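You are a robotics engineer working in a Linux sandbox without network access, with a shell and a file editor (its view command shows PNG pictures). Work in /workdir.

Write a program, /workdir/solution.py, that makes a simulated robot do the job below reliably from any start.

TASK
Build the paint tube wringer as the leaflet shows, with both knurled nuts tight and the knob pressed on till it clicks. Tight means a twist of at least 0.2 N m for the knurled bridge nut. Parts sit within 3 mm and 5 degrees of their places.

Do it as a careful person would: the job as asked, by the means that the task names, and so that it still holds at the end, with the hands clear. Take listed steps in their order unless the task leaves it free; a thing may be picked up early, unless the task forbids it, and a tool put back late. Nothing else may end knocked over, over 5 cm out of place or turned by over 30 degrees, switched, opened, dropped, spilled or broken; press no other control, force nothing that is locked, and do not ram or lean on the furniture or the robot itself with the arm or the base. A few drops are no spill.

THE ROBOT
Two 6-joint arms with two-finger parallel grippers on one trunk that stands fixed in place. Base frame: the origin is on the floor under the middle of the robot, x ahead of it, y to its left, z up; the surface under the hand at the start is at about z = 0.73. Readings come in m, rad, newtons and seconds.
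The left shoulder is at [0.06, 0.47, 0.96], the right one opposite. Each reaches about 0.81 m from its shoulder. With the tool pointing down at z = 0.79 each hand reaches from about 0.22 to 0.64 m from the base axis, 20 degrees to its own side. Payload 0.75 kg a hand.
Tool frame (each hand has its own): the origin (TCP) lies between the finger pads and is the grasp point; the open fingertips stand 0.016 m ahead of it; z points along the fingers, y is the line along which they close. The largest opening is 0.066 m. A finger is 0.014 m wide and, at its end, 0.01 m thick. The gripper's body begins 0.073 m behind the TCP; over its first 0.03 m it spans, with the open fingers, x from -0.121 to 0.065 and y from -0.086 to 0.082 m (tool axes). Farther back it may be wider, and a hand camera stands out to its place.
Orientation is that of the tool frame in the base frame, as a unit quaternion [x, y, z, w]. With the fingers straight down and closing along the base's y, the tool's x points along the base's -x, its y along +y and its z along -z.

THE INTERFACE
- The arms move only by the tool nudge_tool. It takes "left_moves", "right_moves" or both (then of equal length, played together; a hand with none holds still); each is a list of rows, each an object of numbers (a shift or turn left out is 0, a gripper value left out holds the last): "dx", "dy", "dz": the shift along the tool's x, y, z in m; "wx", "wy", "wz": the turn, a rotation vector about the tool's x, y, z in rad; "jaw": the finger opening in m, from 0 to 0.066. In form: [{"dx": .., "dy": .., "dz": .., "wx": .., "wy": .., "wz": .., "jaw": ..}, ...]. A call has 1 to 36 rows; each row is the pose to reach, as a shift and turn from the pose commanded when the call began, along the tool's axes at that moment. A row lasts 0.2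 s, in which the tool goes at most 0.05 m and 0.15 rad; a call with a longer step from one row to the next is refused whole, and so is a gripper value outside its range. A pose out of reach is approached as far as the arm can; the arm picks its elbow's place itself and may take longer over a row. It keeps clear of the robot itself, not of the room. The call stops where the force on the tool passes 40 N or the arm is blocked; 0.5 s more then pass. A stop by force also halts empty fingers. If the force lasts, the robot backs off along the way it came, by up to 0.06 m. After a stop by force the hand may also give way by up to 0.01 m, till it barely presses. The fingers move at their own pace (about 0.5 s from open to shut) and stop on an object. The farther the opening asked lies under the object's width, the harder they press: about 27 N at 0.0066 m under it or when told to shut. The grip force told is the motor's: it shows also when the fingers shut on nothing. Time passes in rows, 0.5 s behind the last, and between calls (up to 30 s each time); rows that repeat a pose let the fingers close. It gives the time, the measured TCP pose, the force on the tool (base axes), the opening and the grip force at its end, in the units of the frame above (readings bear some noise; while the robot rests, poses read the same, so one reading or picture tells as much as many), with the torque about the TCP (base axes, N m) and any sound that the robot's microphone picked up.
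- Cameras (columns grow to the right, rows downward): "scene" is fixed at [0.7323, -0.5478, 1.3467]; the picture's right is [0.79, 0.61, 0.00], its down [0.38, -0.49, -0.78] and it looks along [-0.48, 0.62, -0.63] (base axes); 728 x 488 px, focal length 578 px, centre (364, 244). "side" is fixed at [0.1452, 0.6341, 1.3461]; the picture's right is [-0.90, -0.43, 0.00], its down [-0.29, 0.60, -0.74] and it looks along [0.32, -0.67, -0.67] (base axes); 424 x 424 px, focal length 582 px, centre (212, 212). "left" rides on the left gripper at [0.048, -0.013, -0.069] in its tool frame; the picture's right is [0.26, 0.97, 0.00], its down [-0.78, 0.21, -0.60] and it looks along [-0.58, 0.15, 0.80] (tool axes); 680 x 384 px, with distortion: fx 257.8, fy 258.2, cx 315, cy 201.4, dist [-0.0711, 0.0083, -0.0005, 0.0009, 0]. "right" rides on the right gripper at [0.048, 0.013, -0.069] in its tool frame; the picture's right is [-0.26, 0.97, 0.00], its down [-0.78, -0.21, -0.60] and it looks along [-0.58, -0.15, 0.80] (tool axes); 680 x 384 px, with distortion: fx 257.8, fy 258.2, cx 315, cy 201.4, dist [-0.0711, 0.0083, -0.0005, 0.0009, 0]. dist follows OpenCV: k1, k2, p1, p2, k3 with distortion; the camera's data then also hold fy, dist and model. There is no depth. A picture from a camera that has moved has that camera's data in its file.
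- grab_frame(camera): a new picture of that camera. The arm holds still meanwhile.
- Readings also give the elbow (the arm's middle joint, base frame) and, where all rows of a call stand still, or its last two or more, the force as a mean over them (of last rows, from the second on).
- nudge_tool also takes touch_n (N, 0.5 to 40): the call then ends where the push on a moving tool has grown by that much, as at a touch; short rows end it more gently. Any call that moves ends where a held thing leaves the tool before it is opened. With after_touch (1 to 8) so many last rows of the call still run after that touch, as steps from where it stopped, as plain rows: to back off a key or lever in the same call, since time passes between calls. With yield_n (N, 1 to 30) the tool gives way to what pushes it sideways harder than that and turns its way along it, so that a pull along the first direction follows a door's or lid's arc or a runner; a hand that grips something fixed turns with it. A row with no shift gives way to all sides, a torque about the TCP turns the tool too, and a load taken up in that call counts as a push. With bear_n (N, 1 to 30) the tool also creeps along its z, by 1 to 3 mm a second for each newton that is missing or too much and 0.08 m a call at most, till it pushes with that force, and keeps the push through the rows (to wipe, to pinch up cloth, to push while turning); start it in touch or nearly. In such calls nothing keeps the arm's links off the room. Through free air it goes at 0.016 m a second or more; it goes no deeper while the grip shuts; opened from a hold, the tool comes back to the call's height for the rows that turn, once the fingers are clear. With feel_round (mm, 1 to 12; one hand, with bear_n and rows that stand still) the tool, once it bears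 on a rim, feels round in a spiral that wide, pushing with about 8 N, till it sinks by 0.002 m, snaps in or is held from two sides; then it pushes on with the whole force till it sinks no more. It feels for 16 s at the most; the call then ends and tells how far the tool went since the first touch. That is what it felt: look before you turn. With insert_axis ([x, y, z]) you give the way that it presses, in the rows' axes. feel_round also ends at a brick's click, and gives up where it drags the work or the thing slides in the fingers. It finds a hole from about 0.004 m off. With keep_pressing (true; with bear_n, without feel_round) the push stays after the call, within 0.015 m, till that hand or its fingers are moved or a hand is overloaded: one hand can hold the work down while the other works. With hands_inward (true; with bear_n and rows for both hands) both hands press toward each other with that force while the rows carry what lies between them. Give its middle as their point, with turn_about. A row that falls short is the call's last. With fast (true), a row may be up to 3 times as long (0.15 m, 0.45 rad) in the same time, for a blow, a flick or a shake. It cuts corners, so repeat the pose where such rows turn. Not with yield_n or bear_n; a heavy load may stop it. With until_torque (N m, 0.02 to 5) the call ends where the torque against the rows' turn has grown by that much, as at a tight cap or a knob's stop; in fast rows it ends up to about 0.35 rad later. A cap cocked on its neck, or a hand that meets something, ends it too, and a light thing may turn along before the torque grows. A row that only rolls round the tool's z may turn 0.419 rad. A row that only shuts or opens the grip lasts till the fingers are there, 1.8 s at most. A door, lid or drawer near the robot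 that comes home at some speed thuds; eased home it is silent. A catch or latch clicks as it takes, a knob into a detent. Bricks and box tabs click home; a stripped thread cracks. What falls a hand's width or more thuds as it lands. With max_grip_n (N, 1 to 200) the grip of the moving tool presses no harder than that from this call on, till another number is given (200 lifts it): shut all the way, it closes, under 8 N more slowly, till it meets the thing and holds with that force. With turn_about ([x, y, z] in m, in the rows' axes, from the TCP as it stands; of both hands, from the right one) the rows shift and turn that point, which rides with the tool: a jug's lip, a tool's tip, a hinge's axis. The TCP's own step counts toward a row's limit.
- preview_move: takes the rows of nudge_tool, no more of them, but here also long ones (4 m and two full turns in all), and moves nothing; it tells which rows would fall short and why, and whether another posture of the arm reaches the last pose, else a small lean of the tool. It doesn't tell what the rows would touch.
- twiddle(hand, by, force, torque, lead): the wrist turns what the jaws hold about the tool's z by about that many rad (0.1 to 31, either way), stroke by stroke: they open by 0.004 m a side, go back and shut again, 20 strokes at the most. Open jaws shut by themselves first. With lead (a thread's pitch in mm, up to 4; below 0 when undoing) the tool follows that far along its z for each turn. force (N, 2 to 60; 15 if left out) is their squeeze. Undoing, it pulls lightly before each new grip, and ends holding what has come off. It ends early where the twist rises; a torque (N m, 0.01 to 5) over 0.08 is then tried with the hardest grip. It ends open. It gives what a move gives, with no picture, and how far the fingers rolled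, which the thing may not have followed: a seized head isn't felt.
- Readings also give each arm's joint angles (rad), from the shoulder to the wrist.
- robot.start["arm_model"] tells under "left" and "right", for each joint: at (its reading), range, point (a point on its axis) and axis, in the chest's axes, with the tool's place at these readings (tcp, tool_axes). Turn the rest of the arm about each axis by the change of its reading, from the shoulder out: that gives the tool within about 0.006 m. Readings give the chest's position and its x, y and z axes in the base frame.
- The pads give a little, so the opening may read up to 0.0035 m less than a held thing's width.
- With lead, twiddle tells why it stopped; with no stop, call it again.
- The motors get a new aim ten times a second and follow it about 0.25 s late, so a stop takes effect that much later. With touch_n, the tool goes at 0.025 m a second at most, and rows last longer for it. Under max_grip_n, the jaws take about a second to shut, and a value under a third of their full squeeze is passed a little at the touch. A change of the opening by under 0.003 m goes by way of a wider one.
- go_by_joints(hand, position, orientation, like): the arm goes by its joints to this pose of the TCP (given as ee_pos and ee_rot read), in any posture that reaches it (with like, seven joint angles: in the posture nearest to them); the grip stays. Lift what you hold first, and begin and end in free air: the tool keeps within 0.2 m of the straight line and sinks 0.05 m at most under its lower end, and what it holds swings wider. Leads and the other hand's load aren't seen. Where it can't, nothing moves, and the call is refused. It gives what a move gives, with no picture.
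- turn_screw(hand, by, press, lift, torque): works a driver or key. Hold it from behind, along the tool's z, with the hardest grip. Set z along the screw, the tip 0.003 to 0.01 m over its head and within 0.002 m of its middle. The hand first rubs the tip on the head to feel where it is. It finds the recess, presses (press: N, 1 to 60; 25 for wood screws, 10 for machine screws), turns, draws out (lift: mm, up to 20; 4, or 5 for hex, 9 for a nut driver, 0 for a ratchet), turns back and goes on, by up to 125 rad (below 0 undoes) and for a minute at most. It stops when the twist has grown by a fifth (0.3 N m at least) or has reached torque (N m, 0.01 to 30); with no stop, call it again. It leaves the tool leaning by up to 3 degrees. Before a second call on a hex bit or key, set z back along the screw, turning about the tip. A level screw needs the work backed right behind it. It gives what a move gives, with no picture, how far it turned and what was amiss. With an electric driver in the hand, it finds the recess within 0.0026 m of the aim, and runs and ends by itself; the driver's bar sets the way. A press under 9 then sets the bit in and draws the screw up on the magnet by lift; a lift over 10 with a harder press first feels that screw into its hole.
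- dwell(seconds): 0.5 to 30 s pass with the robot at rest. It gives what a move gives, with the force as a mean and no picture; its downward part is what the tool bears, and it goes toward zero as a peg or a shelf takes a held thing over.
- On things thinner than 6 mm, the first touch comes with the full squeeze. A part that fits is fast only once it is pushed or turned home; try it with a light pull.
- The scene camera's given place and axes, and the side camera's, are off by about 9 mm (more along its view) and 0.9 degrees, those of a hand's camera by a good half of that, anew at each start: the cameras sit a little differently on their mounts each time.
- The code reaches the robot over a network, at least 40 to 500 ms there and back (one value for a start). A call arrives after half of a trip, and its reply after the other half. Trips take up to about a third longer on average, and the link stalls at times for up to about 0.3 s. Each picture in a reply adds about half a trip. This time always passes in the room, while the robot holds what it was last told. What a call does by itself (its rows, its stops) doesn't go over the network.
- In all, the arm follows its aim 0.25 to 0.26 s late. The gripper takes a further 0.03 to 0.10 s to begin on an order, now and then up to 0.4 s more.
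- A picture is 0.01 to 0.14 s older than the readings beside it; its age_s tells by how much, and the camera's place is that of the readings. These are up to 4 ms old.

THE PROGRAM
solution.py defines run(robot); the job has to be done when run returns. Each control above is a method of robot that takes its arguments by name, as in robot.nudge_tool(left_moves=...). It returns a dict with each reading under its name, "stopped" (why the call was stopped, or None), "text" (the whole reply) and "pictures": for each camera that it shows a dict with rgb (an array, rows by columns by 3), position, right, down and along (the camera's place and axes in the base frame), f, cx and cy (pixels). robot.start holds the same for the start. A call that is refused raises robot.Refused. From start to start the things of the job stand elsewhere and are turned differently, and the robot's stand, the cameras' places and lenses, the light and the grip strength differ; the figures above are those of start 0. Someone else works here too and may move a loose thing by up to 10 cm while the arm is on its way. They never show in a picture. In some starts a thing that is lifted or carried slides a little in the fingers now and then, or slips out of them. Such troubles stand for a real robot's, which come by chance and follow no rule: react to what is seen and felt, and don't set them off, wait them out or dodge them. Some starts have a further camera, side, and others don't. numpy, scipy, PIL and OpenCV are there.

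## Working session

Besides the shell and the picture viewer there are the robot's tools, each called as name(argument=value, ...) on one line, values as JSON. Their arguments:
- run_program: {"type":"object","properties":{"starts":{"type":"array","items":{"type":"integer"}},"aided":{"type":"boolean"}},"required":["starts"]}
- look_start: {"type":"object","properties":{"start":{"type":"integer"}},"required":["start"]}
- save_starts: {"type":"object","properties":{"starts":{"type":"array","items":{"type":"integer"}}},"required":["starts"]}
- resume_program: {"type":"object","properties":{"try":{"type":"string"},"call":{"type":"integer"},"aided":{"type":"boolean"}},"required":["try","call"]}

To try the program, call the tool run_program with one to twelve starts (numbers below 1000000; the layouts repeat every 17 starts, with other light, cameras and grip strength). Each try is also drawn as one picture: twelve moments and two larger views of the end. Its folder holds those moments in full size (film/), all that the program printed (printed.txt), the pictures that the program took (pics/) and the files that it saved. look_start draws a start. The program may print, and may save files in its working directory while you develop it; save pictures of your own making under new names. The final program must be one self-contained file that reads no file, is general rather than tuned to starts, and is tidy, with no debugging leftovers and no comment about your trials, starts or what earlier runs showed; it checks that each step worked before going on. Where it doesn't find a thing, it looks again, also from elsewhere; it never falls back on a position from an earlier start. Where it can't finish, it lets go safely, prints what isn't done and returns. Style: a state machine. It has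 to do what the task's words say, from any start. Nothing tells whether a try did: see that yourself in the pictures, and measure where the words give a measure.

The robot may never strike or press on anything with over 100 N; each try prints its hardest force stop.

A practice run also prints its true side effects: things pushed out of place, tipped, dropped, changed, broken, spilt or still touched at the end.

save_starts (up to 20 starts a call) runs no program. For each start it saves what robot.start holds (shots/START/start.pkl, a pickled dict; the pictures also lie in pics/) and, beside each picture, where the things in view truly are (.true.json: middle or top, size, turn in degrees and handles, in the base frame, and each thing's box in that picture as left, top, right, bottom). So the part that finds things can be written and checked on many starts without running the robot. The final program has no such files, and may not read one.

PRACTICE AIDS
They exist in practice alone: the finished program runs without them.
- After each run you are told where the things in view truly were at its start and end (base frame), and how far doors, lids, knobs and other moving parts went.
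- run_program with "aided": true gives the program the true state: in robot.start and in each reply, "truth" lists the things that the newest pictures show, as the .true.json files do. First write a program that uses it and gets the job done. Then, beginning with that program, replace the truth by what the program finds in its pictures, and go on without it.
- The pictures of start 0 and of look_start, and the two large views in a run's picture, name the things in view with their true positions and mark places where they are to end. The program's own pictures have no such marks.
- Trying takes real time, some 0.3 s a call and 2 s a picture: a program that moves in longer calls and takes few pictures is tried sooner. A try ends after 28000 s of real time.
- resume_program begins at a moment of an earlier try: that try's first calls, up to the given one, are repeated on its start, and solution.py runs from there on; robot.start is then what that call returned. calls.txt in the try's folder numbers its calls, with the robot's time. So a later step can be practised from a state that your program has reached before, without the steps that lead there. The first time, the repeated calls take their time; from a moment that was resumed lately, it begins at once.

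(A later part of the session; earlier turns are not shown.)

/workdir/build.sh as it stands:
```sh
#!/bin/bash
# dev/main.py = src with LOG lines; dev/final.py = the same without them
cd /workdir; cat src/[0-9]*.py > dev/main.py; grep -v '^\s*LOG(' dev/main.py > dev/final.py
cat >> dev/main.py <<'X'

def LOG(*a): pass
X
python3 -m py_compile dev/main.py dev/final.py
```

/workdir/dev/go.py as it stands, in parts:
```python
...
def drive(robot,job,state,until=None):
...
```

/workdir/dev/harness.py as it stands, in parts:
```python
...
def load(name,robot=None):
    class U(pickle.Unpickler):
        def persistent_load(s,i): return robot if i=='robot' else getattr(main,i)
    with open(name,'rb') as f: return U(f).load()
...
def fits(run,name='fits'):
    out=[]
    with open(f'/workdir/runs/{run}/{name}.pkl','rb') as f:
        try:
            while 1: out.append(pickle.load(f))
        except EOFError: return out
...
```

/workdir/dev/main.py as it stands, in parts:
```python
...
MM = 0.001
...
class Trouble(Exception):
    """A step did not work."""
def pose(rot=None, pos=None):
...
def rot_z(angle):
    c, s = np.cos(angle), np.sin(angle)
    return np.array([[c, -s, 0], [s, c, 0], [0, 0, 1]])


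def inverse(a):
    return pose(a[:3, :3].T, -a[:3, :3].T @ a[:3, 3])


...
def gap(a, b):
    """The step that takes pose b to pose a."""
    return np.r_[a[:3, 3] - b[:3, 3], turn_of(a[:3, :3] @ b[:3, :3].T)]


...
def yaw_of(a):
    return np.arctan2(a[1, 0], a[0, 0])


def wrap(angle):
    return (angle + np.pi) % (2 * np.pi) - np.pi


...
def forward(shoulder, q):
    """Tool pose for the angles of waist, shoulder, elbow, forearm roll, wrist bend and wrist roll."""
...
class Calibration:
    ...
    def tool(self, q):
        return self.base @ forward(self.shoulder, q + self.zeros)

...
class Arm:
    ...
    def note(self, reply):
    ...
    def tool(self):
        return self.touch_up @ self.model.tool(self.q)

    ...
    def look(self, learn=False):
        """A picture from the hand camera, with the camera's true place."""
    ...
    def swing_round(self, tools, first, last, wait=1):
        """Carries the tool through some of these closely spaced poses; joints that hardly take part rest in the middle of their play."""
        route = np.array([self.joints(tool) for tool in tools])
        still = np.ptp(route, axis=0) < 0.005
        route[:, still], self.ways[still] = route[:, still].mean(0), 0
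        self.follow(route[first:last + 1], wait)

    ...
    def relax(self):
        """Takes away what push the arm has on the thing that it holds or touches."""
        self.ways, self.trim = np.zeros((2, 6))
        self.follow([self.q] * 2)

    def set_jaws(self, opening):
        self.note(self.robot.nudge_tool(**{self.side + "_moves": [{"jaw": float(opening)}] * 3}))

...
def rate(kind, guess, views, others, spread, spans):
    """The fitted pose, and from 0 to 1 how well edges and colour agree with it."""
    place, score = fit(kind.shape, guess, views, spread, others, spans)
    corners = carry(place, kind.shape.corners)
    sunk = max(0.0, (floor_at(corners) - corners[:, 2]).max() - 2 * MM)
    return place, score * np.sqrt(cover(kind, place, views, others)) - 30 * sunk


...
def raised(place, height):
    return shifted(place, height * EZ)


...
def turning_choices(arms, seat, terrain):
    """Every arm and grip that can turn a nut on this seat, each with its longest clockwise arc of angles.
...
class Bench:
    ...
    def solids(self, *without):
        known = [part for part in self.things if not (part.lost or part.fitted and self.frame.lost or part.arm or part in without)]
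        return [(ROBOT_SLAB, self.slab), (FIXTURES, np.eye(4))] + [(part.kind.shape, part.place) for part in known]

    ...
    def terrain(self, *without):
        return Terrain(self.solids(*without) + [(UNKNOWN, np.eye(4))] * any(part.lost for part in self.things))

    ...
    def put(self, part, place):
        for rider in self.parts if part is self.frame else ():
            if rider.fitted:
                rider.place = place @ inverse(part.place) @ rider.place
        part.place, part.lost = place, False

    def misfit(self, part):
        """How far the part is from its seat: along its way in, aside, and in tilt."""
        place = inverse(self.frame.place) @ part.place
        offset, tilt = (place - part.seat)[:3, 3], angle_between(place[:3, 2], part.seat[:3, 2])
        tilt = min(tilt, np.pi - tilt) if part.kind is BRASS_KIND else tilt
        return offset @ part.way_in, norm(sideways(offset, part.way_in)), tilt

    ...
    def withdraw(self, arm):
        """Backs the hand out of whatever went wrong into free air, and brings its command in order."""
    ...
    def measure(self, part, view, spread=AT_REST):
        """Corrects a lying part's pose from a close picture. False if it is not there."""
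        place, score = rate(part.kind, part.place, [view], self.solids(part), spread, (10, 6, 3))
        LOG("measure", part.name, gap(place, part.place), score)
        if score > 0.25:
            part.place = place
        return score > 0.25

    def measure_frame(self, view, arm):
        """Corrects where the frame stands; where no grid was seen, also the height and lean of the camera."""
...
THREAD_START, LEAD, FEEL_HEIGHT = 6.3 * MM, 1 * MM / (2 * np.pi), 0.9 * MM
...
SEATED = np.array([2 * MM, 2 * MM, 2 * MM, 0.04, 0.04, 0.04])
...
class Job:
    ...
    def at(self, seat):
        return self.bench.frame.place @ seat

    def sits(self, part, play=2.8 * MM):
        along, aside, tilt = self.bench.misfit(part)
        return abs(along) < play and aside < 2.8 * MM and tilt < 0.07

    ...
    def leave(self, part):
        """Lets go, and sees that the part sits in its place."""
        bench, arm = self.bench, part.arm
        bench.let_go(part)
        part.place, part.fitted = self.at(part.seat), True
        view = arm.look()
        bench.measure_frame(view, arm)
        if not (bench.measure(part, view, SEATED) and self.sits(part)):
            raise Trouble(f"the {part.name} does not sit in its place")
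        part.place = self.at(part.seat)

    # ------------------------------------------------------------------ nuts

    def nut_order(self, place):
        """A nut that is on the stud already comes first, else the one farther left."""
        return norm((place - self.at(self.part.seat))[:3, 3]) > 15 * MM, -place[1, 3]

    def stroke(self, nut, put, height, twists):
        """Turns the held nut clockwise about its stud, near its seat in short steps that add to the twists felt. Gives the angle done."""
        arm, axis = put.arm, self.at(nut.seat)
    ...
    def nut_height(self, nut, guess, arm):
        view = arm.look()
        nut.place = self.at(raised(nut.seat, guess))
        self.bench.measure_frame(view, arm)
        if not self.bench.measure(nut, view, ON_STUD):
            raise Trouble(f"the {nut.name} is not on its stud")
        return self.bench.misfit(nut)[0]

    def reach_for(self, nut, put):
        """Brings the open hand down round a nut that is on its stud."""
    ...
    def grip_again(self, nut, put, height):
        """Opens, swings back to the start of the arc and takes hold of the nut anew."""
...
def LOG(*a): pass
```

```bash
cd /workdir; grep -v "'name'" runs/033_start11/log.txt | cut -c1-110
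```

```text
462 frame [0.8 0.6 0.0|0.0 -0.0 0.1] 0.545
462 measure left nut [0.0 -0.2 -0.5|0.0 -0.0 -0.0] 0.611
466   settle [2.64 0.918 2.86] 2.79
467   settle [-2.53 2.2 -4.54] 3.35
468   settle [0.404 -1.77 3.73] 1.82
469   settle [-0.112 0.892 0.104] 0.899
471 == state 471 gripped t=823.8
474 tq 0.06 -168 0.0266 0.25 [1.73 -3.79 0.35] [[-169.0], [-87.0]]
475 tq 0.12 -171 0.0266 0.21 [3.55 -5.39 0.09] 
476 tq 0.18 -175 0.0259 0.12 [4.82 -6.57 -1.2] 
477 tq 0.24 -178 0.026 0.07 [5.61 -6.96 -1.24] 
479 tq 0.3 178 0.0257 0.21 [4.23 -5.91 -1.08] [[-169.0], [-87.0]]
480 tq 0.36 175 0.0257 0.36 [3.52 -5.03 -1.18] 
481 tq 0.42 172 0.0258 0.26 [4.19 -5.83 -1.46] 
482 tq 0.48 169 0.0261 0.23 [4.73 -6.18 -2.35] 
484 tq 0.54 165 0.0263 0.26 [3.58 -5.43 -1.71] [[-170.0], [-87.0]]
485 tq 0.6 161 0.0263 0.26 [4.01 -5.14 -1.76] 
486 tq 0.66 158 0.0263 0.18 [3.45 -5.08 -1.59] 
487 tq 0.72 154 0.0262 0.13 [3.73 -4.35 -1.61] 
489 tq 0.78 150 0.0261 0.06 [3.73 -4.87 -1.36] [[-170.0], [-87.0]]
490 tq 0.84 147 0.0257 0.16 [3.83 -5.07 -1.82] 
491 tq 0.9 144 0.0257 0.23 [3.77 -4.81 -1.21] 
492 tq 0.96 141 0.026 0.23 [3.7 -4.76 -1.47] 
494 tq 1.02 137 0.0264 0.26 [2.67 -3.46 -2.94] [[-171.0], [-87.0]]
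495 tq 1.08 133 0.0264 0.24 [-2.4 1.34 0.92] 
496 tq 1.14 130 0.0264 0.18 [-4.23 2.86 2.06] 
497 tq 1.2 126 0.0264 0.09 [-2.86 2.31 1.82] 
499 tq 1.14 129 0.0264 -0.19 [3.71 -2.65 -1.56] [[-171.0], [-87.0]]
500 tq 1.08 133 0.0264 -0.15 [4.55 -3.9 -2.32] 
502 tq 1.02 136 0.0262 -0.11 [4.5 -3.73 -2.74] [[-171.0], [-87.0]]
503 tq 0.96 139 0.0259 -0.04 [-2.63 2.74 1.49] 
505 tq 0.9 143 0.0258 -0.15 [-1.98 2.71 1.74] [[-170.0], [-87.0]]
506 tq 0.84 146 0.0259 -0.17 [-1.96 3.19 0.94] 
508 tq 0.78 149 0.0259 -0.19 [-2.21 3.02 1.25] [[-170.0], [-87.0]]
509 tq 0.72 153 0.026 -0.16 [-2.3 3.86 0.84] 
511 tq 0.66 156 0.0263 -0.15 [-3.25 4.12 2.18] [[-169.0], [-87.0]]
512 tq 0.6 160 0.026 -0.18 [-2.56 3.7 1.83] 
514 tq 0.54 163 0.026 -0.14 [-2.42 3.28 1.05] [[-169.0], [-87.0]]
515 tq 0.48 167 0.0265 -0.11 [-2.54 3.6 1.39] 
517 tq 0.42 171 0.0258 -0.06 [-2.71 3.85 2.28] [[-169.0], [-87.0]]
518 tq 0.36 174 0.0257 -0.14 [-2.58 3.41 1.92] 
520 tq 0.3 177 0.0256 -0.18 [-2.54 4.05 1.22] [[-169.0], [-87.0]]
521 tq 0.24 -180 0.026 -0.33 [-3.34 5.16 1.14] 
523 tq 0.18 -176 0.0261 -0.2 [-2.86 4.79 0.68] [[-168.0], [-87.0]]
524 tq 0.12 -173 0.0261 -0.21 [-2.66 4.42 1.12] 
526 tq 0.06 -169 0.0266 -0.17 [-3.51 5.44 1.59] [[-167.0], [-87.0]]
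527 tq -1.11e-15 -166 0.0266 -0.16 [-3.69 5.01 1.08] 
529 tq 0.06 -168 0.0266 0.22 [4.82 -7.57 -1.49] [[-167.0], [-87.0]]
530 tq 0.12 -171 0.0266 0.17 [4.04 -5.96 -1.43] 
532 tq 0.18 -175 0.0261 0.17 [3.97 -6.3 -1.76] [[-167.0], [-87.0]]
533 tq 0.24 -178 0.0257 0.12 [4.17 -5.7 -1.56] 
535 tq 0.3 178 0.0258 0.25 [3.71 -6.38 -2.68] [[-167.0], [-87.0]]
536 tq 0.36 175 0.0259 0.28 [4.13 -5.97 -2.91] 
538 tq 0.42 172 0.026 0.29 [4.34 -6.64 -2.64] [[-168.0], [-87.0]]
539 tq 0.48 169 0.0263 0.31 [3.68 -5.63 -2.65] 
541 tq 0.54 165 0.0264 0.25 [2.64 -4.92 -1.69] [[-168.0], [-87.0]]
542 tq 0.6 161 0.0264 0.22 [3.43 -5.18 -2.56] 
544 tq 0.66 157 0.0262 0.12 [3.33 -4.22 -2.35] [[-168.0], [-87.0]]
545 tq 0.72 154 0.0261 0.06 [4.72 -5.51 -2.65] 
547 tq 0.78 151 0.0257 0.08 [4.95 -5.65 -3.1] [[-168.0], [-87.0]]
548 tq 0.84 148 0.0255 0.21 [3.15 -4.72 -2.78] 
550 tq 0.9 144 0.0258 0.24 [3.45 -4.64 -2.76] [[-169.0], [-87.0]]
551 tq 0.96 141 0.0259 0.24 [4.18 -5.2 -2.76] 
553 tq 1.02 137 0.0261 0.24 [4.28 -5.27 -3.17] [[-169.0], [-87.0]]
554 tq 1.08 133 0.0264 0.15 [-1.1 -0.03 1.36] 
556 tq 1.14 130 0.0264 0.15 [-1.27 1.3 0.68] [[-169.0], [-87.0]]
557 tq 1.2 126 0.0264 0.09 [-3.86 3.44 2.23] 
559 tq 1.26 123 0.0263 0.06 [-3.33 2.73 1.81] [[-169.0], [-87.0]]
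560 tq 1.32 119 0.0258 0.09 [-4.03 3.38 2.08] 
562 tq 1.38 116 0.0258 0.21 [-4.04 2.91 2.32] [[-169.0], [-87.0]]
563 tq 1.44 113 0.0258 0.29 [-3.41 2.55 1.62] 
565 tq 1.5 110 0.0259 0.26 [-3.55 2.49 1.64] [[-170.0], [-87.0]]
566 tq 1.56 107 0.026 0.26 [-4.85 3.72 3.13] 
568 tq 1.62 103 0.0265 0.24 [-3.91 2.71 2.11] [[-170.0], [-87.0]]
569 tq 1.68 99.6 0.0265 0.24 [-3.96 2.66 1.31] 
571 tq 1.74 95.6 0.0265 0.16 [-3.06 1.73 1.17] [[-170.0], [-87.0]]
572 tq 1.8 92.3 0.0261 0.15 [-4.13 3.17 1.52] 
```

```bash
cd /workdir; cat >> dev/harness.py <<'E'
def resume_at(robot,run,state,n):
    """job of a nearby state, arm bookkeeping as it was after call n"""
    robot=wrap(robot,n); job=load(f'/workdir/runs/{run}/state_{state}.pkl',robot)
    for a in job.bench.arms:
        m=[m for m in fits(run,'moves') if m['n']<=n and m['side']==a.side][-1]
        a.note(robot.start); a.command=main.forward(a.shoulder,m['cmd'][-1]); a.aim=m['aim']; a.ways=m['ways']; a.friction.state=m['lag']
    return robot,job
E
cat > dev/e_tq.py <<'E'
import sys; sys.path.insert(0,'/workdir/dev')
import main,harness as H,numpy as np
from main import *
def ang(robot,arm):
    robot.grab_frame(camera=arm.side)
    return [t['yaw'] for t in robot.truth if 'nut' in t['name'] and t['centre'][2]>0.8]+[t['yaw'] for t in robot.truth if 'frame' in t['name']]
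def run(robot):
    robot,job=H.resume_at(robot,'031_start11',455,383); b=job.bench; nut=job.part; put=job.turner; arm=put.arm
    b.measure_frame(arm.look(),arm)
    def limit(n): arm.note(robot.nudge_tool(**{arm.side+'_moves':[{'jaw':0.035}]*2},max_grip_n=n))
    def sweep(a1,step,each,look=1):
        axis=job.at(nut.seat); start=inverse(axis)@arm.tool
        A=np.arange(0,a1+step/2,step); T=[axis@pose(rot_z(-a))@start for a in A]
        for k in range(0,len(A)-1,each):
            arm.swing_round(T,k,min(k+each,len(A)-1),wait=2)
            main.LOG('tq',A[min(k+each,len(A)-1)],np.degrees(yaw_of(arm.tool)),arm.opening,arm.torque[2],arm.force,arm.reply[arm.side+'_gripper_force'],ang(robot,arm))
    limit(20); arm.set_jaws(0); arm.relax(); main.LOG('start',ang(robot,arm))
    sweep(1.8,0.06,1)
    for n in (20,20,20,27,27,27,200,200,200):
        job.grip_again(nut,put,0) if 0 else None
        arm.relax(); limit(n); b.measure_frame(arm.look(),arm); job.grip_again(nut,put,0)
        main.LOG('limit',n); sweep(1.8,0.135,7)
E
cat > solution.py <<'E'
import sys; sys.path.insert(0,'/workdir/dev')
import e_tq
def run(robot): e_tq.run(robot)
E
```

```text
(no output)
```

resume_program(try="runs/031_start11", call=383, aided=true)

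```text
start 11: the program ran to its end; ended at 889 s after 173 calls; force stops 0; side effects: wr nut1 is still touched; picture: runs/034_start11/film.png
truly, at the start (base frame, m): steel drive roller middle [0.43, 0.143, 0.753], turned 0.0 degrees; brass roller middle [0.53, 0.155, 0.753], turned 0.0 degrees; black bridge middle [0.509, -0.171, 0.746], turned 122.0 degrees; knurled bridge nut middle [0.599, -0.097, 0.745], turned 52.0 degrees; knurled bridge nut middle [0.347, -0.053, 0.745], turned 133.0 degrees; cream knob middle [0.597, -0.182, 0.749], turned -157.0 degrees; wringer frame middle [0.493, -0.02, 0.784], turned -90.0 degrees; wringer work mat middle [0.49, -0.02, 0.743], turned -90.0 degrees
truly, at the end (base frame, m): steel drive roller middle [0.513, -0.03, 0.776], turned 1.0 degrees; brass roller middle [0.514, -0.019, 0.797], turned 1.0 degrees; black bridge middle [0.521, -0.019, 0.812], turned -90.0 degrees; knurled bridge nut middle [0.599, -0.098, 0.745], turned 52.0 degrees; knurled bridge nut middle [0.53, 0.022, 0.828], turned -166.0 degrees; cream knob middle [0.597, -0.183, 0.749], turned -157.0 degrees; wringer frame middle [0.496, -0.019, 0.784], turned -89.0 degrees; wringer work mat middle [0.491, -0.021, 0.743], turned -90.0 degrees; wringer leaflet middle [0.799, -0.039, 0.863], turned -85.0 degrees
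```

```bash
cd /workdir; grep -v -E "settle|frame" runs/034_start11/log.txt | cut -c1-110
```

```text
388 start [-112.0, -88.0]
390 tq 0.06 -170 0.0263 0.07 [1.89 -3.71 0.47] 18.8 [-116.0, -88.0]
392 tq 0.12 -173 0.0262 0.07 [2.4 -4.43 -0.11] 19.1 [-119.0, -88.0]
394 tq 0.18 -176 0.0263 0.12 [0.87 -2.89 0.28] 18.8 [-123.0, -88.0]
396 tq 0.24 -180 0.0263 0.11 [2.19 -4.22 -0.57] 18.4 [-126.0, -88.0]
398 tq 0.3 177 0.0263 0.1 [1.85 -3.93 -0.56] 18.5 [-130.0, -88.0]
400 tq 0.36 173 0.0263 0.11 [2.24 -4.25 -0.84] 18.9 [-134.0, -88.0]
402 tq 0.42 170 0.0263 0.09 [2.5 -3.88 -1.39] 18.9 [-137.0, -88.0]
404 tq 0.48 167 0.0263 0.11 [2.04 -4.1 -1.1] 18.4 [-140.0, -88.0]
406 tq 0.54 163 0.0263 0.12 [4.47 -5.45 -2.59] 19.3 [-144.0, -88.0]
408 tq 0.6 160 0.0263 0.1 [2.39 -3.93 -1.31] 19.1 [-146.0, -88.0]
410 tq 0.66 157 0.0263 0.13 [3.5 -4.61 -2.11] 19.1 [-149.0, -88.0]
412 tq 0.72 153 0.0267 0.15 [3.7 -4.7 -2.4] 19.5 [-150.0, -88.0]
414 tq 0.78 150 0.0267 0.11 [3.66 -4.64 -2] 19.5 [-150.0, -88.0]
416 tq 0.84 146 0.0267 0.11 [3.49 -4.49 -2.12] 19.1 [-150.0, -88.0]
418 tq 0.9 143 0.0265 0.09 [4.25 -5.26 -2.55] 18.6 [-150.0, -88.0]
420 tq 0.96 139 0.0262 0.04 [4 -4.99 -2.51] 18.1 [-150.0, -88.0]
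422 tq 1.02 136 0.0259 0.08 [5.27 -5.56 -3.23] 17.8 [-150.0, -88.0]
424 tq 1.08 132 0.0259 0.09 [-1.01 -0.05 0.61] 17.5 [-152.0, -88.0]
426 tq 1.14 129 0.0263 0.16 [-2.3 1.47 -0.11] 17.8 [-153.0, -88.0]
428 tq 1.2 126 0.0264 0.13 [-3.97 2.5 0.36] 18.2 [-154.0, -88.0]
430 tq 1.26 122 0.0265 0.2 [-4.1 2.55 0.02] 18.8 [-154.0, -88.0]
432 tq 1.32 119 0.0266 0.13 [-3.23 1.93 0.16] 19.3 [-154.0, -88.0]
434 tq 1.38 115 0.0267 0.11 [-4.27 2.93 0.47] 19.3 [-154.0, -88.0]
436 tq 1.44 111 0.0267 0.13 [-3.12 2.07 0.64] 19.1 [-155.0, -88.0]
438 tq 1.5 108 0.0264 0.08 [-3.96 3.31 0.78] 18.7 [-155.0, -88.0]
440 tq 1.56 104 0.0259 -0.01 [-4.16 3.04 1.03] 18.6 [-155.0, -88.0]
442 tq 1.62 101 0.0259 0.14 [-4.34 2.87 1.4] 17.7 [-155.0, -88.0]
444 tq 1.68 98 0.0259 0.24 [-4.87 2.92 0.72] 17.7 [-155.0, -88.0]
446 tq 1.74 94.9 0.026 0.25 [-4.05 2.64 0.69] 18.5 [-156.0, -88.0]
448 tq 1.8 91.4 0.026 0.17 [-4.6 2.56 0.91] 18.3 [-156.0, -88.0]
456 limit 20
458 tq 0.945 139 0.0264 0.06 [4.15 -4.92 -2.19] 20.3 [-156.0, -88.0]
460 tq 1.76 93.9 0.0263 0.18 [-4.81 3.09 1.56] 18.6 [-157.0, -88.0]
468 limit 20
470 tq 0.945 140 0.0266 0.07 [3.76 -4.95 -1.91] 20.5 [-158.0, -88.0]
472 tq 1.76 93.5 0.0263 0.22 [-4.07 2.04 1.28] 19.5 [-158.0, -88.0]
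480 limit 20
482 tq 0.945 140 0.0264 0.05 [4.08 -5.19 -1.82] 20 [-158.0, -88.0]
484 tq 1.76 93.7 0.0257 0.19 [-4.2 1.75 1.13] 18.2 [-159.0, -88.0]
492 limit 27
494 tq 0.945 140 0.0263 0.14 [3.9 -5.3 -1.63] 26.5 [-160.0, -88.0]
496 tq 1.76 93.9 0.0258 0.22 [-3.88 2.15 0.51] 24 [-160.0, -88.0]
504 limit 27
506 tq 0.945 139 0.0265 0.18 [3.6 -4.82 -2.05] 24.8 [-160.0, -89.0]
508 tq 1.76 93.3 0.0258 0.22 [-3.87 1.91 0.34] 23.9 [-161.0, -89.0]
516 limit 27
518 tq 0.945 139 0.0263 0.05 [4.13 -5.58 -2.74] 25 [-161.0, -89.0]
520 tq 1.76 93 0.0259 0.18 [-4.8 2.82 1.28] 23.2 [-162.0, -89.0]
528 limit 200
530 tq 0.945 139 0.0261 0.21 [3.95 -5.31 -2.63] 33 [-165.0, -89.0]
532 tq 1.76 92.3 0.0258 0.15 [-3.42 2.07 0.43] 33 [-165.0, -89.0]
540 limit 200
542 tq 0.945 138 0.0262 0.16 [4.07 -5.77 -2.89] 33 [-165.0, -89.0]
544 tq 1.76 92.2 0.0258 0.16 [-4.83 2.78 1.25] 33.4 [-165.0, -89.0]
552 limit 200
554 tq 0.945 139 0.0263 0.21 [5.4 -6.61 -3.27] 32.8 [-166.0, -89.0]
556 tq 1.76 92 0.0256 0.18 [-3.95 1.32 0.87] 33.1 [-166.0, -89.0]
```

```bash
cd /workdir; python3 - <<'E'
f='src/70_job.py'; s=open(f).read()
a=s[s.index("        if not (bench.measure(part, view, SEATED) and self.sits(part)):"):s.index("    # ------------------------------------------------------------------ nuts")]
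b='''        _, at_seat = rate(part.kind, part.place, [view], bench.solids(part), SEATED / 4, (4, 3))
        score = bench.measure(part, view, SEATED)
        LOG("seated", at_seat, score)
        if not (score and self.sits(part) or at_seat > max(0.3, 0.85 * score)):
            raise Trouble(f"the {part.name} does not sit in its place")
        part.place = self.at(part.seat)

'''
open(f,'w').write(s.replace(a,b))
f='src/60_bench.py'; s=open(f).read()
s=s.replace('''from a close picture. False if it is not there."""''','''from a close picture. Gives the match, or zero if it is not there."""''')
s=s.replace('''        if score > 0.25:
            part.place = place
        return score > 0.25
''','''        if score < 0.25:
            return 0.0
        part.place = place
        return score
''')
open(f,'w').write(s)
E
./build.sh
cat > dev/e_tq.py <<'E'
import sys; sys.path.insert(0,'/workdir/dev')
import main,harness as H,numpy as np,go
from main import *
class X(Job):
  def tighten_nut(job):
    robot,b,nut,put=job.robot,job.bench,job.part,job.turner; arm=put.arm; L=main.LOG
    def ang():
        robot.grab_frame(camera=arm.side); y=job.at(nut.seat)[1,3]
        t=[t for t in robot.truth if 'nut' in t['name'] and t['centre'][2]>0.8]
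        t.sort(key=lambda t:t['centre'][1]*(-1 if nut.name[0]=='l' else 1))
        f=[t['yaw'] for t in robot.truth if 'frame' in t['name']]
        return (t[0]['yaw'] if t else None),f
    def rows(a1,step):
        axis=job.at(nut.seat); start=inverse(axis)@arm.tool
        A=np.arange(0,a1+step/2,step); return A,[axis@pose(rot_z(-a))@start for a in A]
    def sweep(a1,step,each,tag):
        A,T=rows(a1,step)
        for k in range(0,len(A)-1,each):
            e=min(k+each,len(A)-1); arm.swing_round(T,k,e,wait=2)
            L('tq',tag,A[e],arm.opening*1e3,arm.torque[2],arm.reply[arm.side+'_gripper_force'],gap(arm.tool,T[e]),ang())
    def again(put):
        arm.relax(); arm.set_jaws(put.grip.opening); b.measure_frame(arm.look(),arm); job.grip_again(nut,put,0)
    def switch(put):
        arm.relax(); b.withdraw(arm); job.reach_for(nut,put)
    lean=lambda p:np.degrees(np.arccos(-p.grip.tool[2,2]))
    height=b.misfit(nut)[0]
    while height>0.55*MM:
        a=min(np.ptp(put.arc),(height-0.3*MM)/LEAD); A,T=rows(a,0.135); T=[raised(t,-LEAD*x) for t,x in zip(T,A)]
        arm.swing_round(T,0,len(A)-1,wait=2); height=job.nut_height(nut,height-LEAD*A[-1],arm); job.grip_again(nut,put,height)
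    puts=[p for p in turning_choices([arm],job.at(nut.seat),b.terrain(nut)).values()]
    up=min(puts,key=lean); far=min([p for p in puts if len(p.arc)>10],key=lambda p:abs(lean(p)-33))
    L('leans',lean(put),lean(up),lean(far),len(far.arc),height*1e3)
    first=up if nut.name[0]=='l' else far
    if first.grip is not put.grip: switch(first)
    a0=ang()[0]
    for k in range(40):
        sweep(0.24,0.12,2,'run'); a1=ang()[0]
        if a0 is not None and a1 is not None and abs((a0-a1+180)%360-180)<11 or arm.torque[2]>0.17: break
        a0=a1
        if k%5==4: again(first)
    A,T=rows(0,1); again(first); sweep(-0.6,-0.12,5,'undo'); again(first)
    sweep(1.2,0.05,1,'fine%d'%lean(first))
    for k in range(3): again(first); sweep(1.08,0.135,8,'more%d'%lean(first))
    if first is not up:
        switch(up); sweep(0.6,0.05,1,'fine%d'%lean(up))
        for k in range(2): again(up); sweep(1.08,0.135,8,'more%d'%lean(up))
    elif lean(up)<1:
        def raw(tag,rows,**kw):
            r=arm.note(robot.nudge_tool(**{arm.side+'_moves':rows},**kw)); L('raw',tag,r['stopped'],arm.torque[2],ang())
            arm.command=arm.read; arm.aim=arm.q; arm.relax(); b.withdraw(arm); job.reach_for(nut,up)
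        again(up)
        for u in (0.2,0.3): raw('until%g'%u,[{'wz':0.1*k} for k in range(1,12)],until_torque=u)
        raw('quick',[{'wz':0.41*k} for k in range(1,4)])
        raw('fast',[{'wz':0.44*k} for k in range(1,4)],fast=True)
        r=arm.note(robot.twiddle(hand=arm.side,by=1.5,force=60,torque=0.3,lead=1)); L('twiddle',ang())
        arm.command=arm.read; arm.aim=arm.q
    arm.relax(); b.withdraw(arm); nut.done=True
    return job.choose_part
def run(robot):
    robot=H.wrap(robot); job=X(robot); go.drive(robot,job,job.look_round)
E
```

```text
(no output)
```

run_program(starts=[5,8,3,4,13,16], aided=true)

```text
start 5: the program ran to its end; ended at 734 s after 352 calls; force stops 0; side effects: none; picture: runs/035_start5/film.png
truly, at the start (base frame, m): steel drive roller middle [0.28, 0.293, 0.753], turned 0.0 degrees; brass roller middle [0.38, 0.305, 0.753], turned 0.0 degrees; black bridge middle [0.373, -0.01, 0.747], turned -79.0 degrees; knurled bridge nut middle [0.476, -0.028, 0.745], turned 47.0 degrees; knurled bridge nut middle [0.278, -0.016, 0.745], turned -6.0 degrees; cream knob middle [0.298, -0.143, 0.744], turned -23.0 degrees; wringer frame middle [0.343, 0.13, 0.784], turned -90.0 degrees; wringer work mat middle [0.34, 0.13, 0.743], turned -90.0 degrees; wringer leaflet middle [0.652, 0.098, 0.863], turned -96.0 degrees
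truly, at the end (base frame, m): steel drive roller middle [0.36, 0.118, 0.776], turned 0.0 degrees; brass roller middle [0.36, 0.13, 0.797], turned 0.0 degrees; black bridge middle [0.368, 0.129, 0.812], turned -90.0 degrees; knurled bridge nut middle [0.476, -0.028, 0.745], turned 47.0 degrees; knurled bridge nut middle [0.377, 0.17, 0.828], turned 145.0 degrees; cream knob middle [0.298, -0.143, 0.744], turned -23.0 degrees; wringer frame middle [0.343, 0.13, 0.784], turned -90.0 degrees; wringer work mat middle [0.34, 0.13, 0.743], turned -90.0 degrees; wringer leaflet middle [0.652, 0.098, 0.863], turned -96.0 degrees
Trouble: a pose was out of reach
FAILED recover 352 ValueError('need at least one array to concatenate')
calls 352 t 733.7 real 508 cpu 64

start 8: the program ran to its end; ended at 386 s after 177 calls; force stops 0; side effects: none; picture: runs/035_start8/film.png
truly, at the start (base frame, m): steel drive roller middle [0.28, 0.293, 0.753], turned 0.0 degrees; brass roller middle [0.38, 0.305, 0.753], turned 0.0 degrees; black bridge middle [0.434, -0.037, 0.748], turned -172.0 degrees; knurled bridge nut middle [0.447, 0.026, 0.745], turned -90.0 degrees; knurled bridge nut middle [0.339, 0.033, 0.745], turned -81.0 degrees; cream knob middle [0.412, -0.101, 0.749], turned -175.0 degrees; wringer frame middle [0.343, 0.13, 0.784], turned -90.0 degrees; wringer work mat middle [0.34, 0.13, 0.743], turned -90.0 degrees; wringer leaflet middle [0.658, 0.078, 0.863], turned -100.0 degrees
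truly, at the end (base frame, m): steel drive roller middle [0.36, 0.119, 0.776], turned 0.0 degrees; brass roller middle [0.36, 0.13, 0.798], turned 0.0 degrees; black bridge middle [0.434, -0.037, 0.748], turned -172.0 degrees; knurled bridge nut middle [0.447, 0.026, 0.745], turned -90.0 degrees; knurled bridge nut middle [0.339, 0.033, 0.745], turned -81.0 degrees; cream knob middle [0.412, -0.101, 0.749], turned -175.0 degrees; wringer frame middle [0.342, 0.13, 0.784], turned -90.0 degrees; wringer work mat middle [0.34, 0.13, 0.743], turned -90.0 degrees
Trouble: the brass roller does not sit in its place
FAILED recover 177 ValueError('need at least one array to concatenate')
calls 177 t 385.4 real 272 cpu 44

start 3: the program ran to its end; ended at 834 s after 370 calls; force stops 0; side effects: none; picture: runs/035_start3/film.png
truly, at the start (base frame, m): steel drive roller middle [0.28, 0.193, 0.753], turned 0.0 degrees; brass roller middle [0.38, 0.205, 0.753], turned 0.0 degrees; black bridge middle [0.46, 0.037, 0.745], turned 67.0 degrees; knurled bridge nut middle [0.214, -0.218, 0.745], turned -92.0 degrees; knurled bridge nut middle [0.303, -0.12, 0.745], turned 69.0 degrees; cream knob middle [0.397, -0.085, 0.749], turned -129.0 degrees; wringer frame middle [0.343, 0.03, 0.784], turned -90.0 degrees; wringer work mat middle [0.34, 0.03, 0.743], turned -90.0 degrees; wringer leaflet middle [0.637, 0.118, 0.863], turned -89.0 degrees
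truly, at the end (base frame, m): steel drive roller middle [0.365, 0.015, 0.776], turned -8.0 degrees; brass roller middle [0.367, 0.028, 0.797], turned -8.0 degrees; black bridge middle [0.374, 0.026, 0.812], turned -98.0 degrees; knurled bridge nut middle [0.214, -0.219, 0.745], turned -92.0 degrees; knurled bridge nut middle [0.389, 0.065, 0.828], turned -156.0 degrees; cream knob middle [0.397, -0.085, 0.749], turned -129.0 degrees; wringer frame middle [0.35, 0.03, 0.784], turned -98.0 degrees; wringer work mat middle [0.34, 0.03, 0.743], turned -90.0 degrees; wringer leaflet middle [0.637, 0.118, 0.863], turned -89.0 degrees
Trouble: stopped in row 10 (left hand): the held thing left the tool; the commanded pose is now the measured one
FAILED recover 370 ValueError('need at least one array to concatenate')
calls 370 t 833.6 real 615 cpu 58

start 4: the program ran to its end; ended at 483 s after 246 calls; force stops 0; side effects: wr bridge is still touched; picture: runs/035_start4/film.png
truly, at the start (base frame, m): steel drive roller middle [0.33, 0.243, 0.753], turned 0.0 degrees; brass roller middle [0.43, 0.255, 0.753], turned 0.0 degrees; black bridge middle [0.485, -0.026, 0.745], turned -20.0 degrees; knurled bridge nut middle [0.378, -0.126, 0.745], turned 38.0 degrees; knurled bridge nut middle [0.244, -0.077, 0.745], turned 97.0 degrees; cream knob middle [0.292, 0.021, 0.749], turned 163.0 degrees; wringer frame middle [0.393, 0.08, 0.784], turned -90.0 degrees; wringer work mat middle [0.39, 0.08, 0.743], turned -90.0 degrees; wringer leaflet middle [0.693, 0.116, 0.863], turned -89.0 degrees
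truly, at the end (base frame, m): steel drive roller middle [0.41, 0.068, 0.776], turned 0.0 degrees; brass roller middle [0.41, 0.08, 0.797], turned 0.0 degrees; black bridge middle [0.46, -0.002, 1.01], turned -20.0 degrees; knurled bridge nut middle [0.378, -0.126, 0.745], turned 38.0 degrees; knurled bridge nut middle [0.244, -0.077, 0.745], turned 97.0 degrees; cream knob middle [0.292, 0.021, 0.749], turned 163.0 degrees; wringer frame middle [0.393, 0.08, 0.784], turned -90.0 degrees; wringer work mat middle [0.39, 0.08, 0.743], turned -90.0 degrees; wringer leaflet middle [0.693, 0.116, 0.863], turned -89.0 degrees
Trouble: the brass roller does not sit in its place
Trouble: there is no room to lay the bridge down
Trouble: there is no room to lay the bridge down
Trouble: there is no room to lay the bridge down
Trouble: there is no room to lay the bridge down
Trouble: there is no room to lay the bridge down
Trouble: there is no room to lay the bridge down
Trouble: there is no room to lay the bridge down
Trouble: there is no room to lay the bridge down
Trouble: there is no room to lay the bridge down
Trouble: there is no room to lay the bridge down
Trouble: there is no room to lay the bridge down
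Not done: bridge, left nut, right nut, knob
calls 246 t 482.6 real 320 cpu 50

start 13: the program ran to its end; ended at 2255 s after 1048 calls; force stops 0; side effects: none; picture: runs/035_start13/film.png
truly, at the start (base frame, m): steel drive roller middle [0.33, 0.243, 0.753], turned 0.0 degrees; brass roller middle [0.43, 0.255, 0.753], turned 0.0 degrees; black bridge middle [0.486, -0.179, 0.743], turned 178.0 degrees; knurled bridge nut middle [0.375, -0.178, 0.745], turned -135.0 degrees; knurled bridge nut middle [0.53, 0.004, 0.745], turned 105.0 degrees; cream knob middle [0.323, -0.112, 0.749], turned -116.0 degrees; wringer frame middle [0.393, 0.08, 0.784], turned -90.0 degrees; wringer work mat middle [0.39, 0.08, 0.743], turned -90.0 degrees; wringer leaflet middle [0.709, 0.126, 0.863], turned -80.0 degrees
truly, at the end (base frame, m): steel drive roller middle [0.41, 0.071, 0.776], turned 3.0 degrees; black bridge middle [0.416, 0.085, 0.812], turned -87.0 degrees; knurled bridge nut middle [0.375, -0.178, 0.745], turned -135.0 degrees; knurled bridge nut middle [0.424, 0.125, 0.828], turned -77.0 degrees; cream knob middle [0.323, -0.112, 0.749], turned -116.0 degrees; wringer frame middle [0.392, 0.083, 0.784], turned -87.0 degrees
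Trouble: the bridge left the fingers
Trouble: a pose was out of reach
Trouble: stopped in row 16 (left hand): the held thing left the tool; the commanded pose is now the measured one
Trouble: a pose was out of reach
Trouble: a pose was out of reach
Trouble: a pose was out of reach
Trouble: a pose was out of reach
Trouble: a pose was out of reach
Trouble: a pose was out of reach
Trouble: a pose was out of reach
Trouble: a pose was out of reach
Trouble: a pose was out of reach
Not done: left nut, right nut, knob
calls 1048 t 2255.0 real 1389 cpu 165

start 16: the program ran to its end; ended at 944 s after 398 calls; force stops 0; side effects: none; picture: runs/035_start16/film.png
truly, at the start (base frame, m): steel drive roller middle [0.38, 0.293, 0.753], turned 0.0 degrees; brass roller middle [0.48, 0.305, 0.753], turned 0.0 degrees; black bridge middle [0.476, -0.146, 0.742], turned -86.0 degrees; knurled bridge nut middle [0.564, 0.186, 0.745], turned 178.0 degrees; knurled bridge nut middle [0.331, 0.088, 0.745], turned 36.0 degrees; cream knob middle [0.314, 0.251, 0.749], turned 142.0 degrees; wringer frame middle [0.443, 0.13, 0.784], turned -90.0 degrees; wringer work mat middle [0.44, 0.13, 0.743], turned -90.0 degrees
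truly, at the end (base frame, m): steel drive roller middle [0.46, 0.119, 0.776], turned 1.0 degrees; brass roller middle [0.459, 0.13, 0.797], turned 1.0 degrees; black bridge middle [0.467, 0.13, 0.812], turned -89.0 degrees; knurled bridge nut middle [0.476, 0.17, 0.828], turned 89.0 degrees; knurled bridge nut middle [0.331, 0.088, 0.745], turned 36.0 degrees; cream knob middle [0.314, 0.251, 0.749], turned 142.0 degrees; wringer frame middle [0.442, 0.13, 0.784], turned -89.0 degrees; wringer work mat middle [0.44, 0.13, 0.743], turned -90.0 degrees
Trouble: stopped in row 13 (left hand): the held thing left the tool; the commanded pose is now the measured one
FAILED recover 398 ValueError('need at least one array to concatenate')
calls 398 t 943.5 real 629 cpu 50
```

```bash
cd /workdir; tail -22 runs/035_start8/log.txt | grep -E "main.py|Error" | cut -c1-120; for s in 5 3 16 13; do echo == $s; grep -E " (tq|raw|leans|twiddle|TROUBLE|!!) " runs/035_start$s/log.txt | cut -c1-130 | sed -E 's/\[[^|]*\|[^]]*\]//' | head -70; done
```

```text
  File "/workdir/dev/main.py", line 1463, in recognise
  File "/workdir/dev/main.py", line 1084, in search
  File "/workdir/dev/main.py", line 1065, in identify
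  File "/workdir/dev/main.py", line 1063, in top
  File "/workdir/dev/main.py", line 1065, in <genexpr>
  File "/workdir/dev/main.py", line 1054, in rate
  File "/workdir/dev/main.py", line 1008, in cover
ValueError: need at least one array to concatenate
== 5
293 leans 5 0 35 17 0.393
311 tq run 0.24 26.3 0.21 27.3  (129.0, [-90.0])
321 !! left hand out of reach, approached as far as the arm can: row 4 (row 4: joint 6 at its end (1 is at the shoulder); short by
321 TROUBLE a pose was out of reach
== 3
339 !! stopped in row 10 (left hand): the held thing left the tool; the commanded pose is now the measured one
339 TROUBLE stopped in row 10 (left hand): the held thing left the tool; the commanded pose is now the measured one
== 16
367 !! stopped in row 13 (left hand): the held thing left the tool; the commanded pose is now the measured one
367 TROUBLE stopped in row 13 (left hand): the held thing left the tool; the commanded pose is now the measured one
== 13
185 TROUBLE the bridge left the fingers
391 leans 20 0 35 14 0.35
409 tq run 0.24 25.6 0.07 32.9  (-10.0, [-90.0])
412 tq run 0.24 25.6 0.08 33.1  (-23.0, [-90.0])
415 tq run 0.24 25.6 0.04 32.8  (-37.0, [-90.0])
418 tq run 0.24 25.6 0.07 33  (-50.0, [-89.0])
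421 tq run 0.24 25.6 0.07 33  (-63.0, [-89.0])
432 tq run 0.24 26.2 0.12 33.3  (-76.0, [-89.0])
435 tq run 0.24 26.2 0.15 33  (-89.0, [-89.0])
438 tq run 0.24 25.5 0.16 32.9  (-92.0, [-89.0])
449 !! left hand out of reach, approached as far as the arm can: row 4 (row 4: joint 6 at its end (1 is at the shoulder); short by
449 TROUBLE a pose was out of reach
497 !! stopped in row 16 (left hand): the held thing left the tool; the commanded pose is now the measured one
497 TROUBLE stopped in row 16 (left hand): the held thing left the tool; the commanded pose is now the measured one
539 leans 0 0 35 14 0.143
542 tq run 0.24 26.4 0.26 33  (-106.0, [-87.0])
556 !! left hand out of reach, approached as far as the arm can: row 3 (row 3: joint 6 at its end (1 is at the shoulder); short by
556 TROUBLE a pose was out of reach
600 leans 0 0 35 14 0.467
603 tq run 0.24 25.9 0.16 33.1  (-95.0, [-87.0])
617 !! left hand out of reach, approached as far as the arm can: row 3 (row 3: joint 6 at its end (1 is at the shoulder); short by
617 TROUBLE a pose was out of reach
664 leans 0 0 35 14 0.433
667 tq run 0.24 25.5 0.15 33.1  (-91.0, [-87.0])
670 tq run 0.24 25.8 0.31 32.8  (-103.0, [-87.0])
682 !! left hand out of reach, approached as far as the arm can: row 3 (row 3: joint 6 at its end (1 is at the shoulder); short by
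682 TROUBLE a pose was out of reach
724 leans 0 0 35 14 0.385
727 tq run 0.24 25.9 0.2 32.9  (-94.0, [-87.0])
737 !! left hand out of reach, approached as far as the arm can: row 3 (row 3: joint 6 at its end (1 is at the shoulder); short by
737 TROUBLE a pose was out of reach
779 leans 0 0 35 14 0.271
782 tq run 0.24 25.8 0.18 32.7  (-91.0, [-87.0])
793 !! left hand out of reach, approached as far as the arm can: row 3 (row 3: joint 6 at its end (1 is at the shoulder); short by
793 TROUBLE a pose was out of reach
840 leans 0 0 35 14 0.468
843 tq run 0.24 26 0.1 33  (-87.0, [-87.0])
846 tq run 0.24 26 0.29 32.6  (-100.0, [-87.0])
861 !! left hand out of reach, approached as far as the arm can: row 3 (row 3: joint 6 at its end (1 is at the shoulder); short by
861 TROUBLE a pose was out of reach
903 leans 0 0 35 14 0.346
906 tq run 0.24 25.5 0.16 33.2  (-94.0, [-87.0])
917 !! left hand out of reach, approached as far as the arm can: row 3 (row 3: joint 6 at its end (1 is at the shoulder); short by
917 TROUBLE a pose was out of reach
959 leans 0 0 35 14 0.397
962 tq run 0.24 25.8 0.15 33  (-91.0, [-87.0])
965 tq run 0.24 25.8 0.37 32.6  (-103.0, [-87.0])
977 !! left hand out of reach, approached as far as the arm can: row 3 (row 3: joint 6 at its end (1 is at the shoulder); short by
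977 TROUBLE a pose was out of reach
1024 leans 0 0 35 14 0.312
1027 tq run 0.24 26 0.18 32.8  (-95.0, [-88.0])
1038 !! left hand out of reach, approached as far as the arm can: row 4 (row 4: joint 6 at its end (1 is at the shoulder); short b
1038 TROUBLE a pose was out of reach
```

```bash
cd /workdir; grep -h -B1 -A1 "seated" runs/035_start{8,4,5,13}/log.txt | grep -v -E "^--|==" | cut -c1-120 | head -40; echo; grep -B12 -m1 "TROUBLE" runs/035_start3/log.txt | cut -c1-150; echo;  grep -B12 -m1 "TROUBLE" runs/035_start16/log.txt | cut -c1-150; echo; grep -B8 -m1 "TROUBLE" runs/035_start13/log.txt | cut -c1-150; echo; grep -B8 -m1 "no room" runs/035_start4/log.txt | cut -c1-150; for d in runs/0{31,35}*; do echo -n "$d "; grep -o -h -E "gripper_force: [0-9.]+" $d/replies.txt | awk '{if($2>m)m=$2}END{print m}'; done
```

```text
115 measure steel roller [0.1 0.8 0.7|0.5 0.7 0.6] 0.686
115 seated 0.673 0.686
146 measure brass roller [0.8 -0.3 -4.2|-2.2 -0.6 0.2] 0.613
146 seated 0.481 0.613
146 TROUBLE the brass roller does not sit in its place
117 measure steel roller [0.3 -0.8 0.2|0.8 -0.1 0.6] 0.652
117 seated 0.677 0.652
164 measure brass roller [-0.3 1.5 2.2|5.0 0.1 1.4] 0.563
164 seated 0.46 0.563
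164 TROUBLE the brass roller does not sit in its place
119 measure steel roller [-0.1 -0.6 -0.0|-0.1 0.4 0.4] 0.675
119 seated 0.676 0.675
157 measure brass roller [0.3 0.2 0.2|3.3 0.1 1.0] 0.599
157 seated 0.575 0.599
189 measure bridge [0.0 0.2 -0.3|0.1 0.1 0.5] 0.646
189 seated 0.64 0.646
122 measure steel roller [-0.1 -0.1 1.0|3.4 -0.6 1.5] 0.661
122 seated 0.618 0.661
173 measure brass roller [0.2 0.6 0.9|-2.0 -0.4 -0.3] 0.651
173 seated 0.619 0.651
281 measure bridge [0.3 -0.0 -0.2|0.2 -0.1 0.1] 0.687
281 seated 0.688 0.687

319 frame [0.0 -0.2 -0.1|0.0 -0.0 -0.0] 0.663
319 measure left nut [-0.4 0.2 0.3|-0.0 -0.1 0.0] 0.578
323   settle [-0.365 0.874 0.453] 0.947
324   settle [0.133 0.27 0.654] 0.301
328 frame [-0.0 0.3 -0.0|-0.0 -0.0 0.2] 0.563
328 measure left nut [-0.1 -0.2 1.1|0.0 -0.0 0.0] 0.507
331   settle [0.407 1.49 -0.534] 1.55
332   settle [-0.335 -2.29 0.423] 2.31
333   settle [-0.798 0.5 -0.362] 0.942
334   settle [1.43 1.49 -0.384] 2.06
335   settle [0.643 0.396 -0.317] 0.755
339 !! stopped in row 10 (left hand): the held thing left the tool; the commanded pose is now the measured one
339 TROUBLE stopped in row 10 (left hand): the held thing left the tool; the commanded pose is now the measured one

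342   settle [2.04 -1.29 -0.612] 2.42
343   settle [-0.907 0.622 -1.19] 1.1
344   settle [0.646 -0.387 -1.36] 0.753
349 frame [-0.0 0.1 0.0|0.0 0.0 0.0] 0.595
349 measure left nut [0.1 -0.1 0.0|0.0 0.1 -0.0] 0.677
353   settle [-0.887 -0.279 -0.775] 0.93
354   settle [0.453 0.391 -0.541] 0.598
359 frame [-0.0 0.0 0.0|0.0 0.0 0.0] 0.591
359 measure left nut [0.1 -0.1 0.3|0.0 0.1 -0.0] 0.663
363   settle [-1.04 -0.674 -1.2] 1.24
364   settle [-0.207 -0.785 -1.09] 0.812
367 !! stopped in row 13 (left hand): the held thing left the tool; the commanded pose is now the measured one
367 TROUBLE stopped in row 13 (left hand): the held thing left the tool; the commanded pose is now the measured one

173 measure brass roller [0.2 0.6 0.9|-2.0 -0.4 -0.3] 0.651
173 seated 0.619 0.651
173 == state 173 lower_in bridge t=358.2
173 plan 6.74 right <92.2,-267.0,24.2 y-2 t19> None
178 measure bridge [-0.2 -0.1 -0.1|0.1 0.1 -0.2] 0.608
181   settle [0.871 -0.342 0.754] 1.01
182   settle [-0.476 -0.682 0.633] 0.855
182 at grip bridge [0.5 0.7 -0.6|-0.1 -0.1 -0.1] [-3.7 -2.5 1.6]
185 TROUBLE the bridge left the fingers

200 measure bridge [0.1 -0.1 -0.2|-0.4 0.1 -0.1] 0.521
203   settle [0.878 -1.12 2.04] 1.53
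204   settle [-0.739 -1.41 0.831] 1.61
205   settle [-1.55 -0.386 0.42] 1.67
206   settle [0.0206 0.429 0.861] 0.433
206 at grip bridge [0.1 -0.4 -0.8|-0.2 0.5 0.1] [-1.7 2.5 1.2]
209 load bridge [2.4 0.7 -3.2|-1.8 -0.2 -0.6] 0.585 0.0458
209 lay bridge inf None
209 TROUBLE there is no room to lay the bridge down
runs/031_start11 33.9
runs/031_start3 23.9
runs/031_start5 27.7
runs/035_start13 33.8
runs/035_start16 33.8
runs/035_start3 23.8
runs/035_start4 23.6
runs/035_start5 27.6
runs/035_start8 32.7
```

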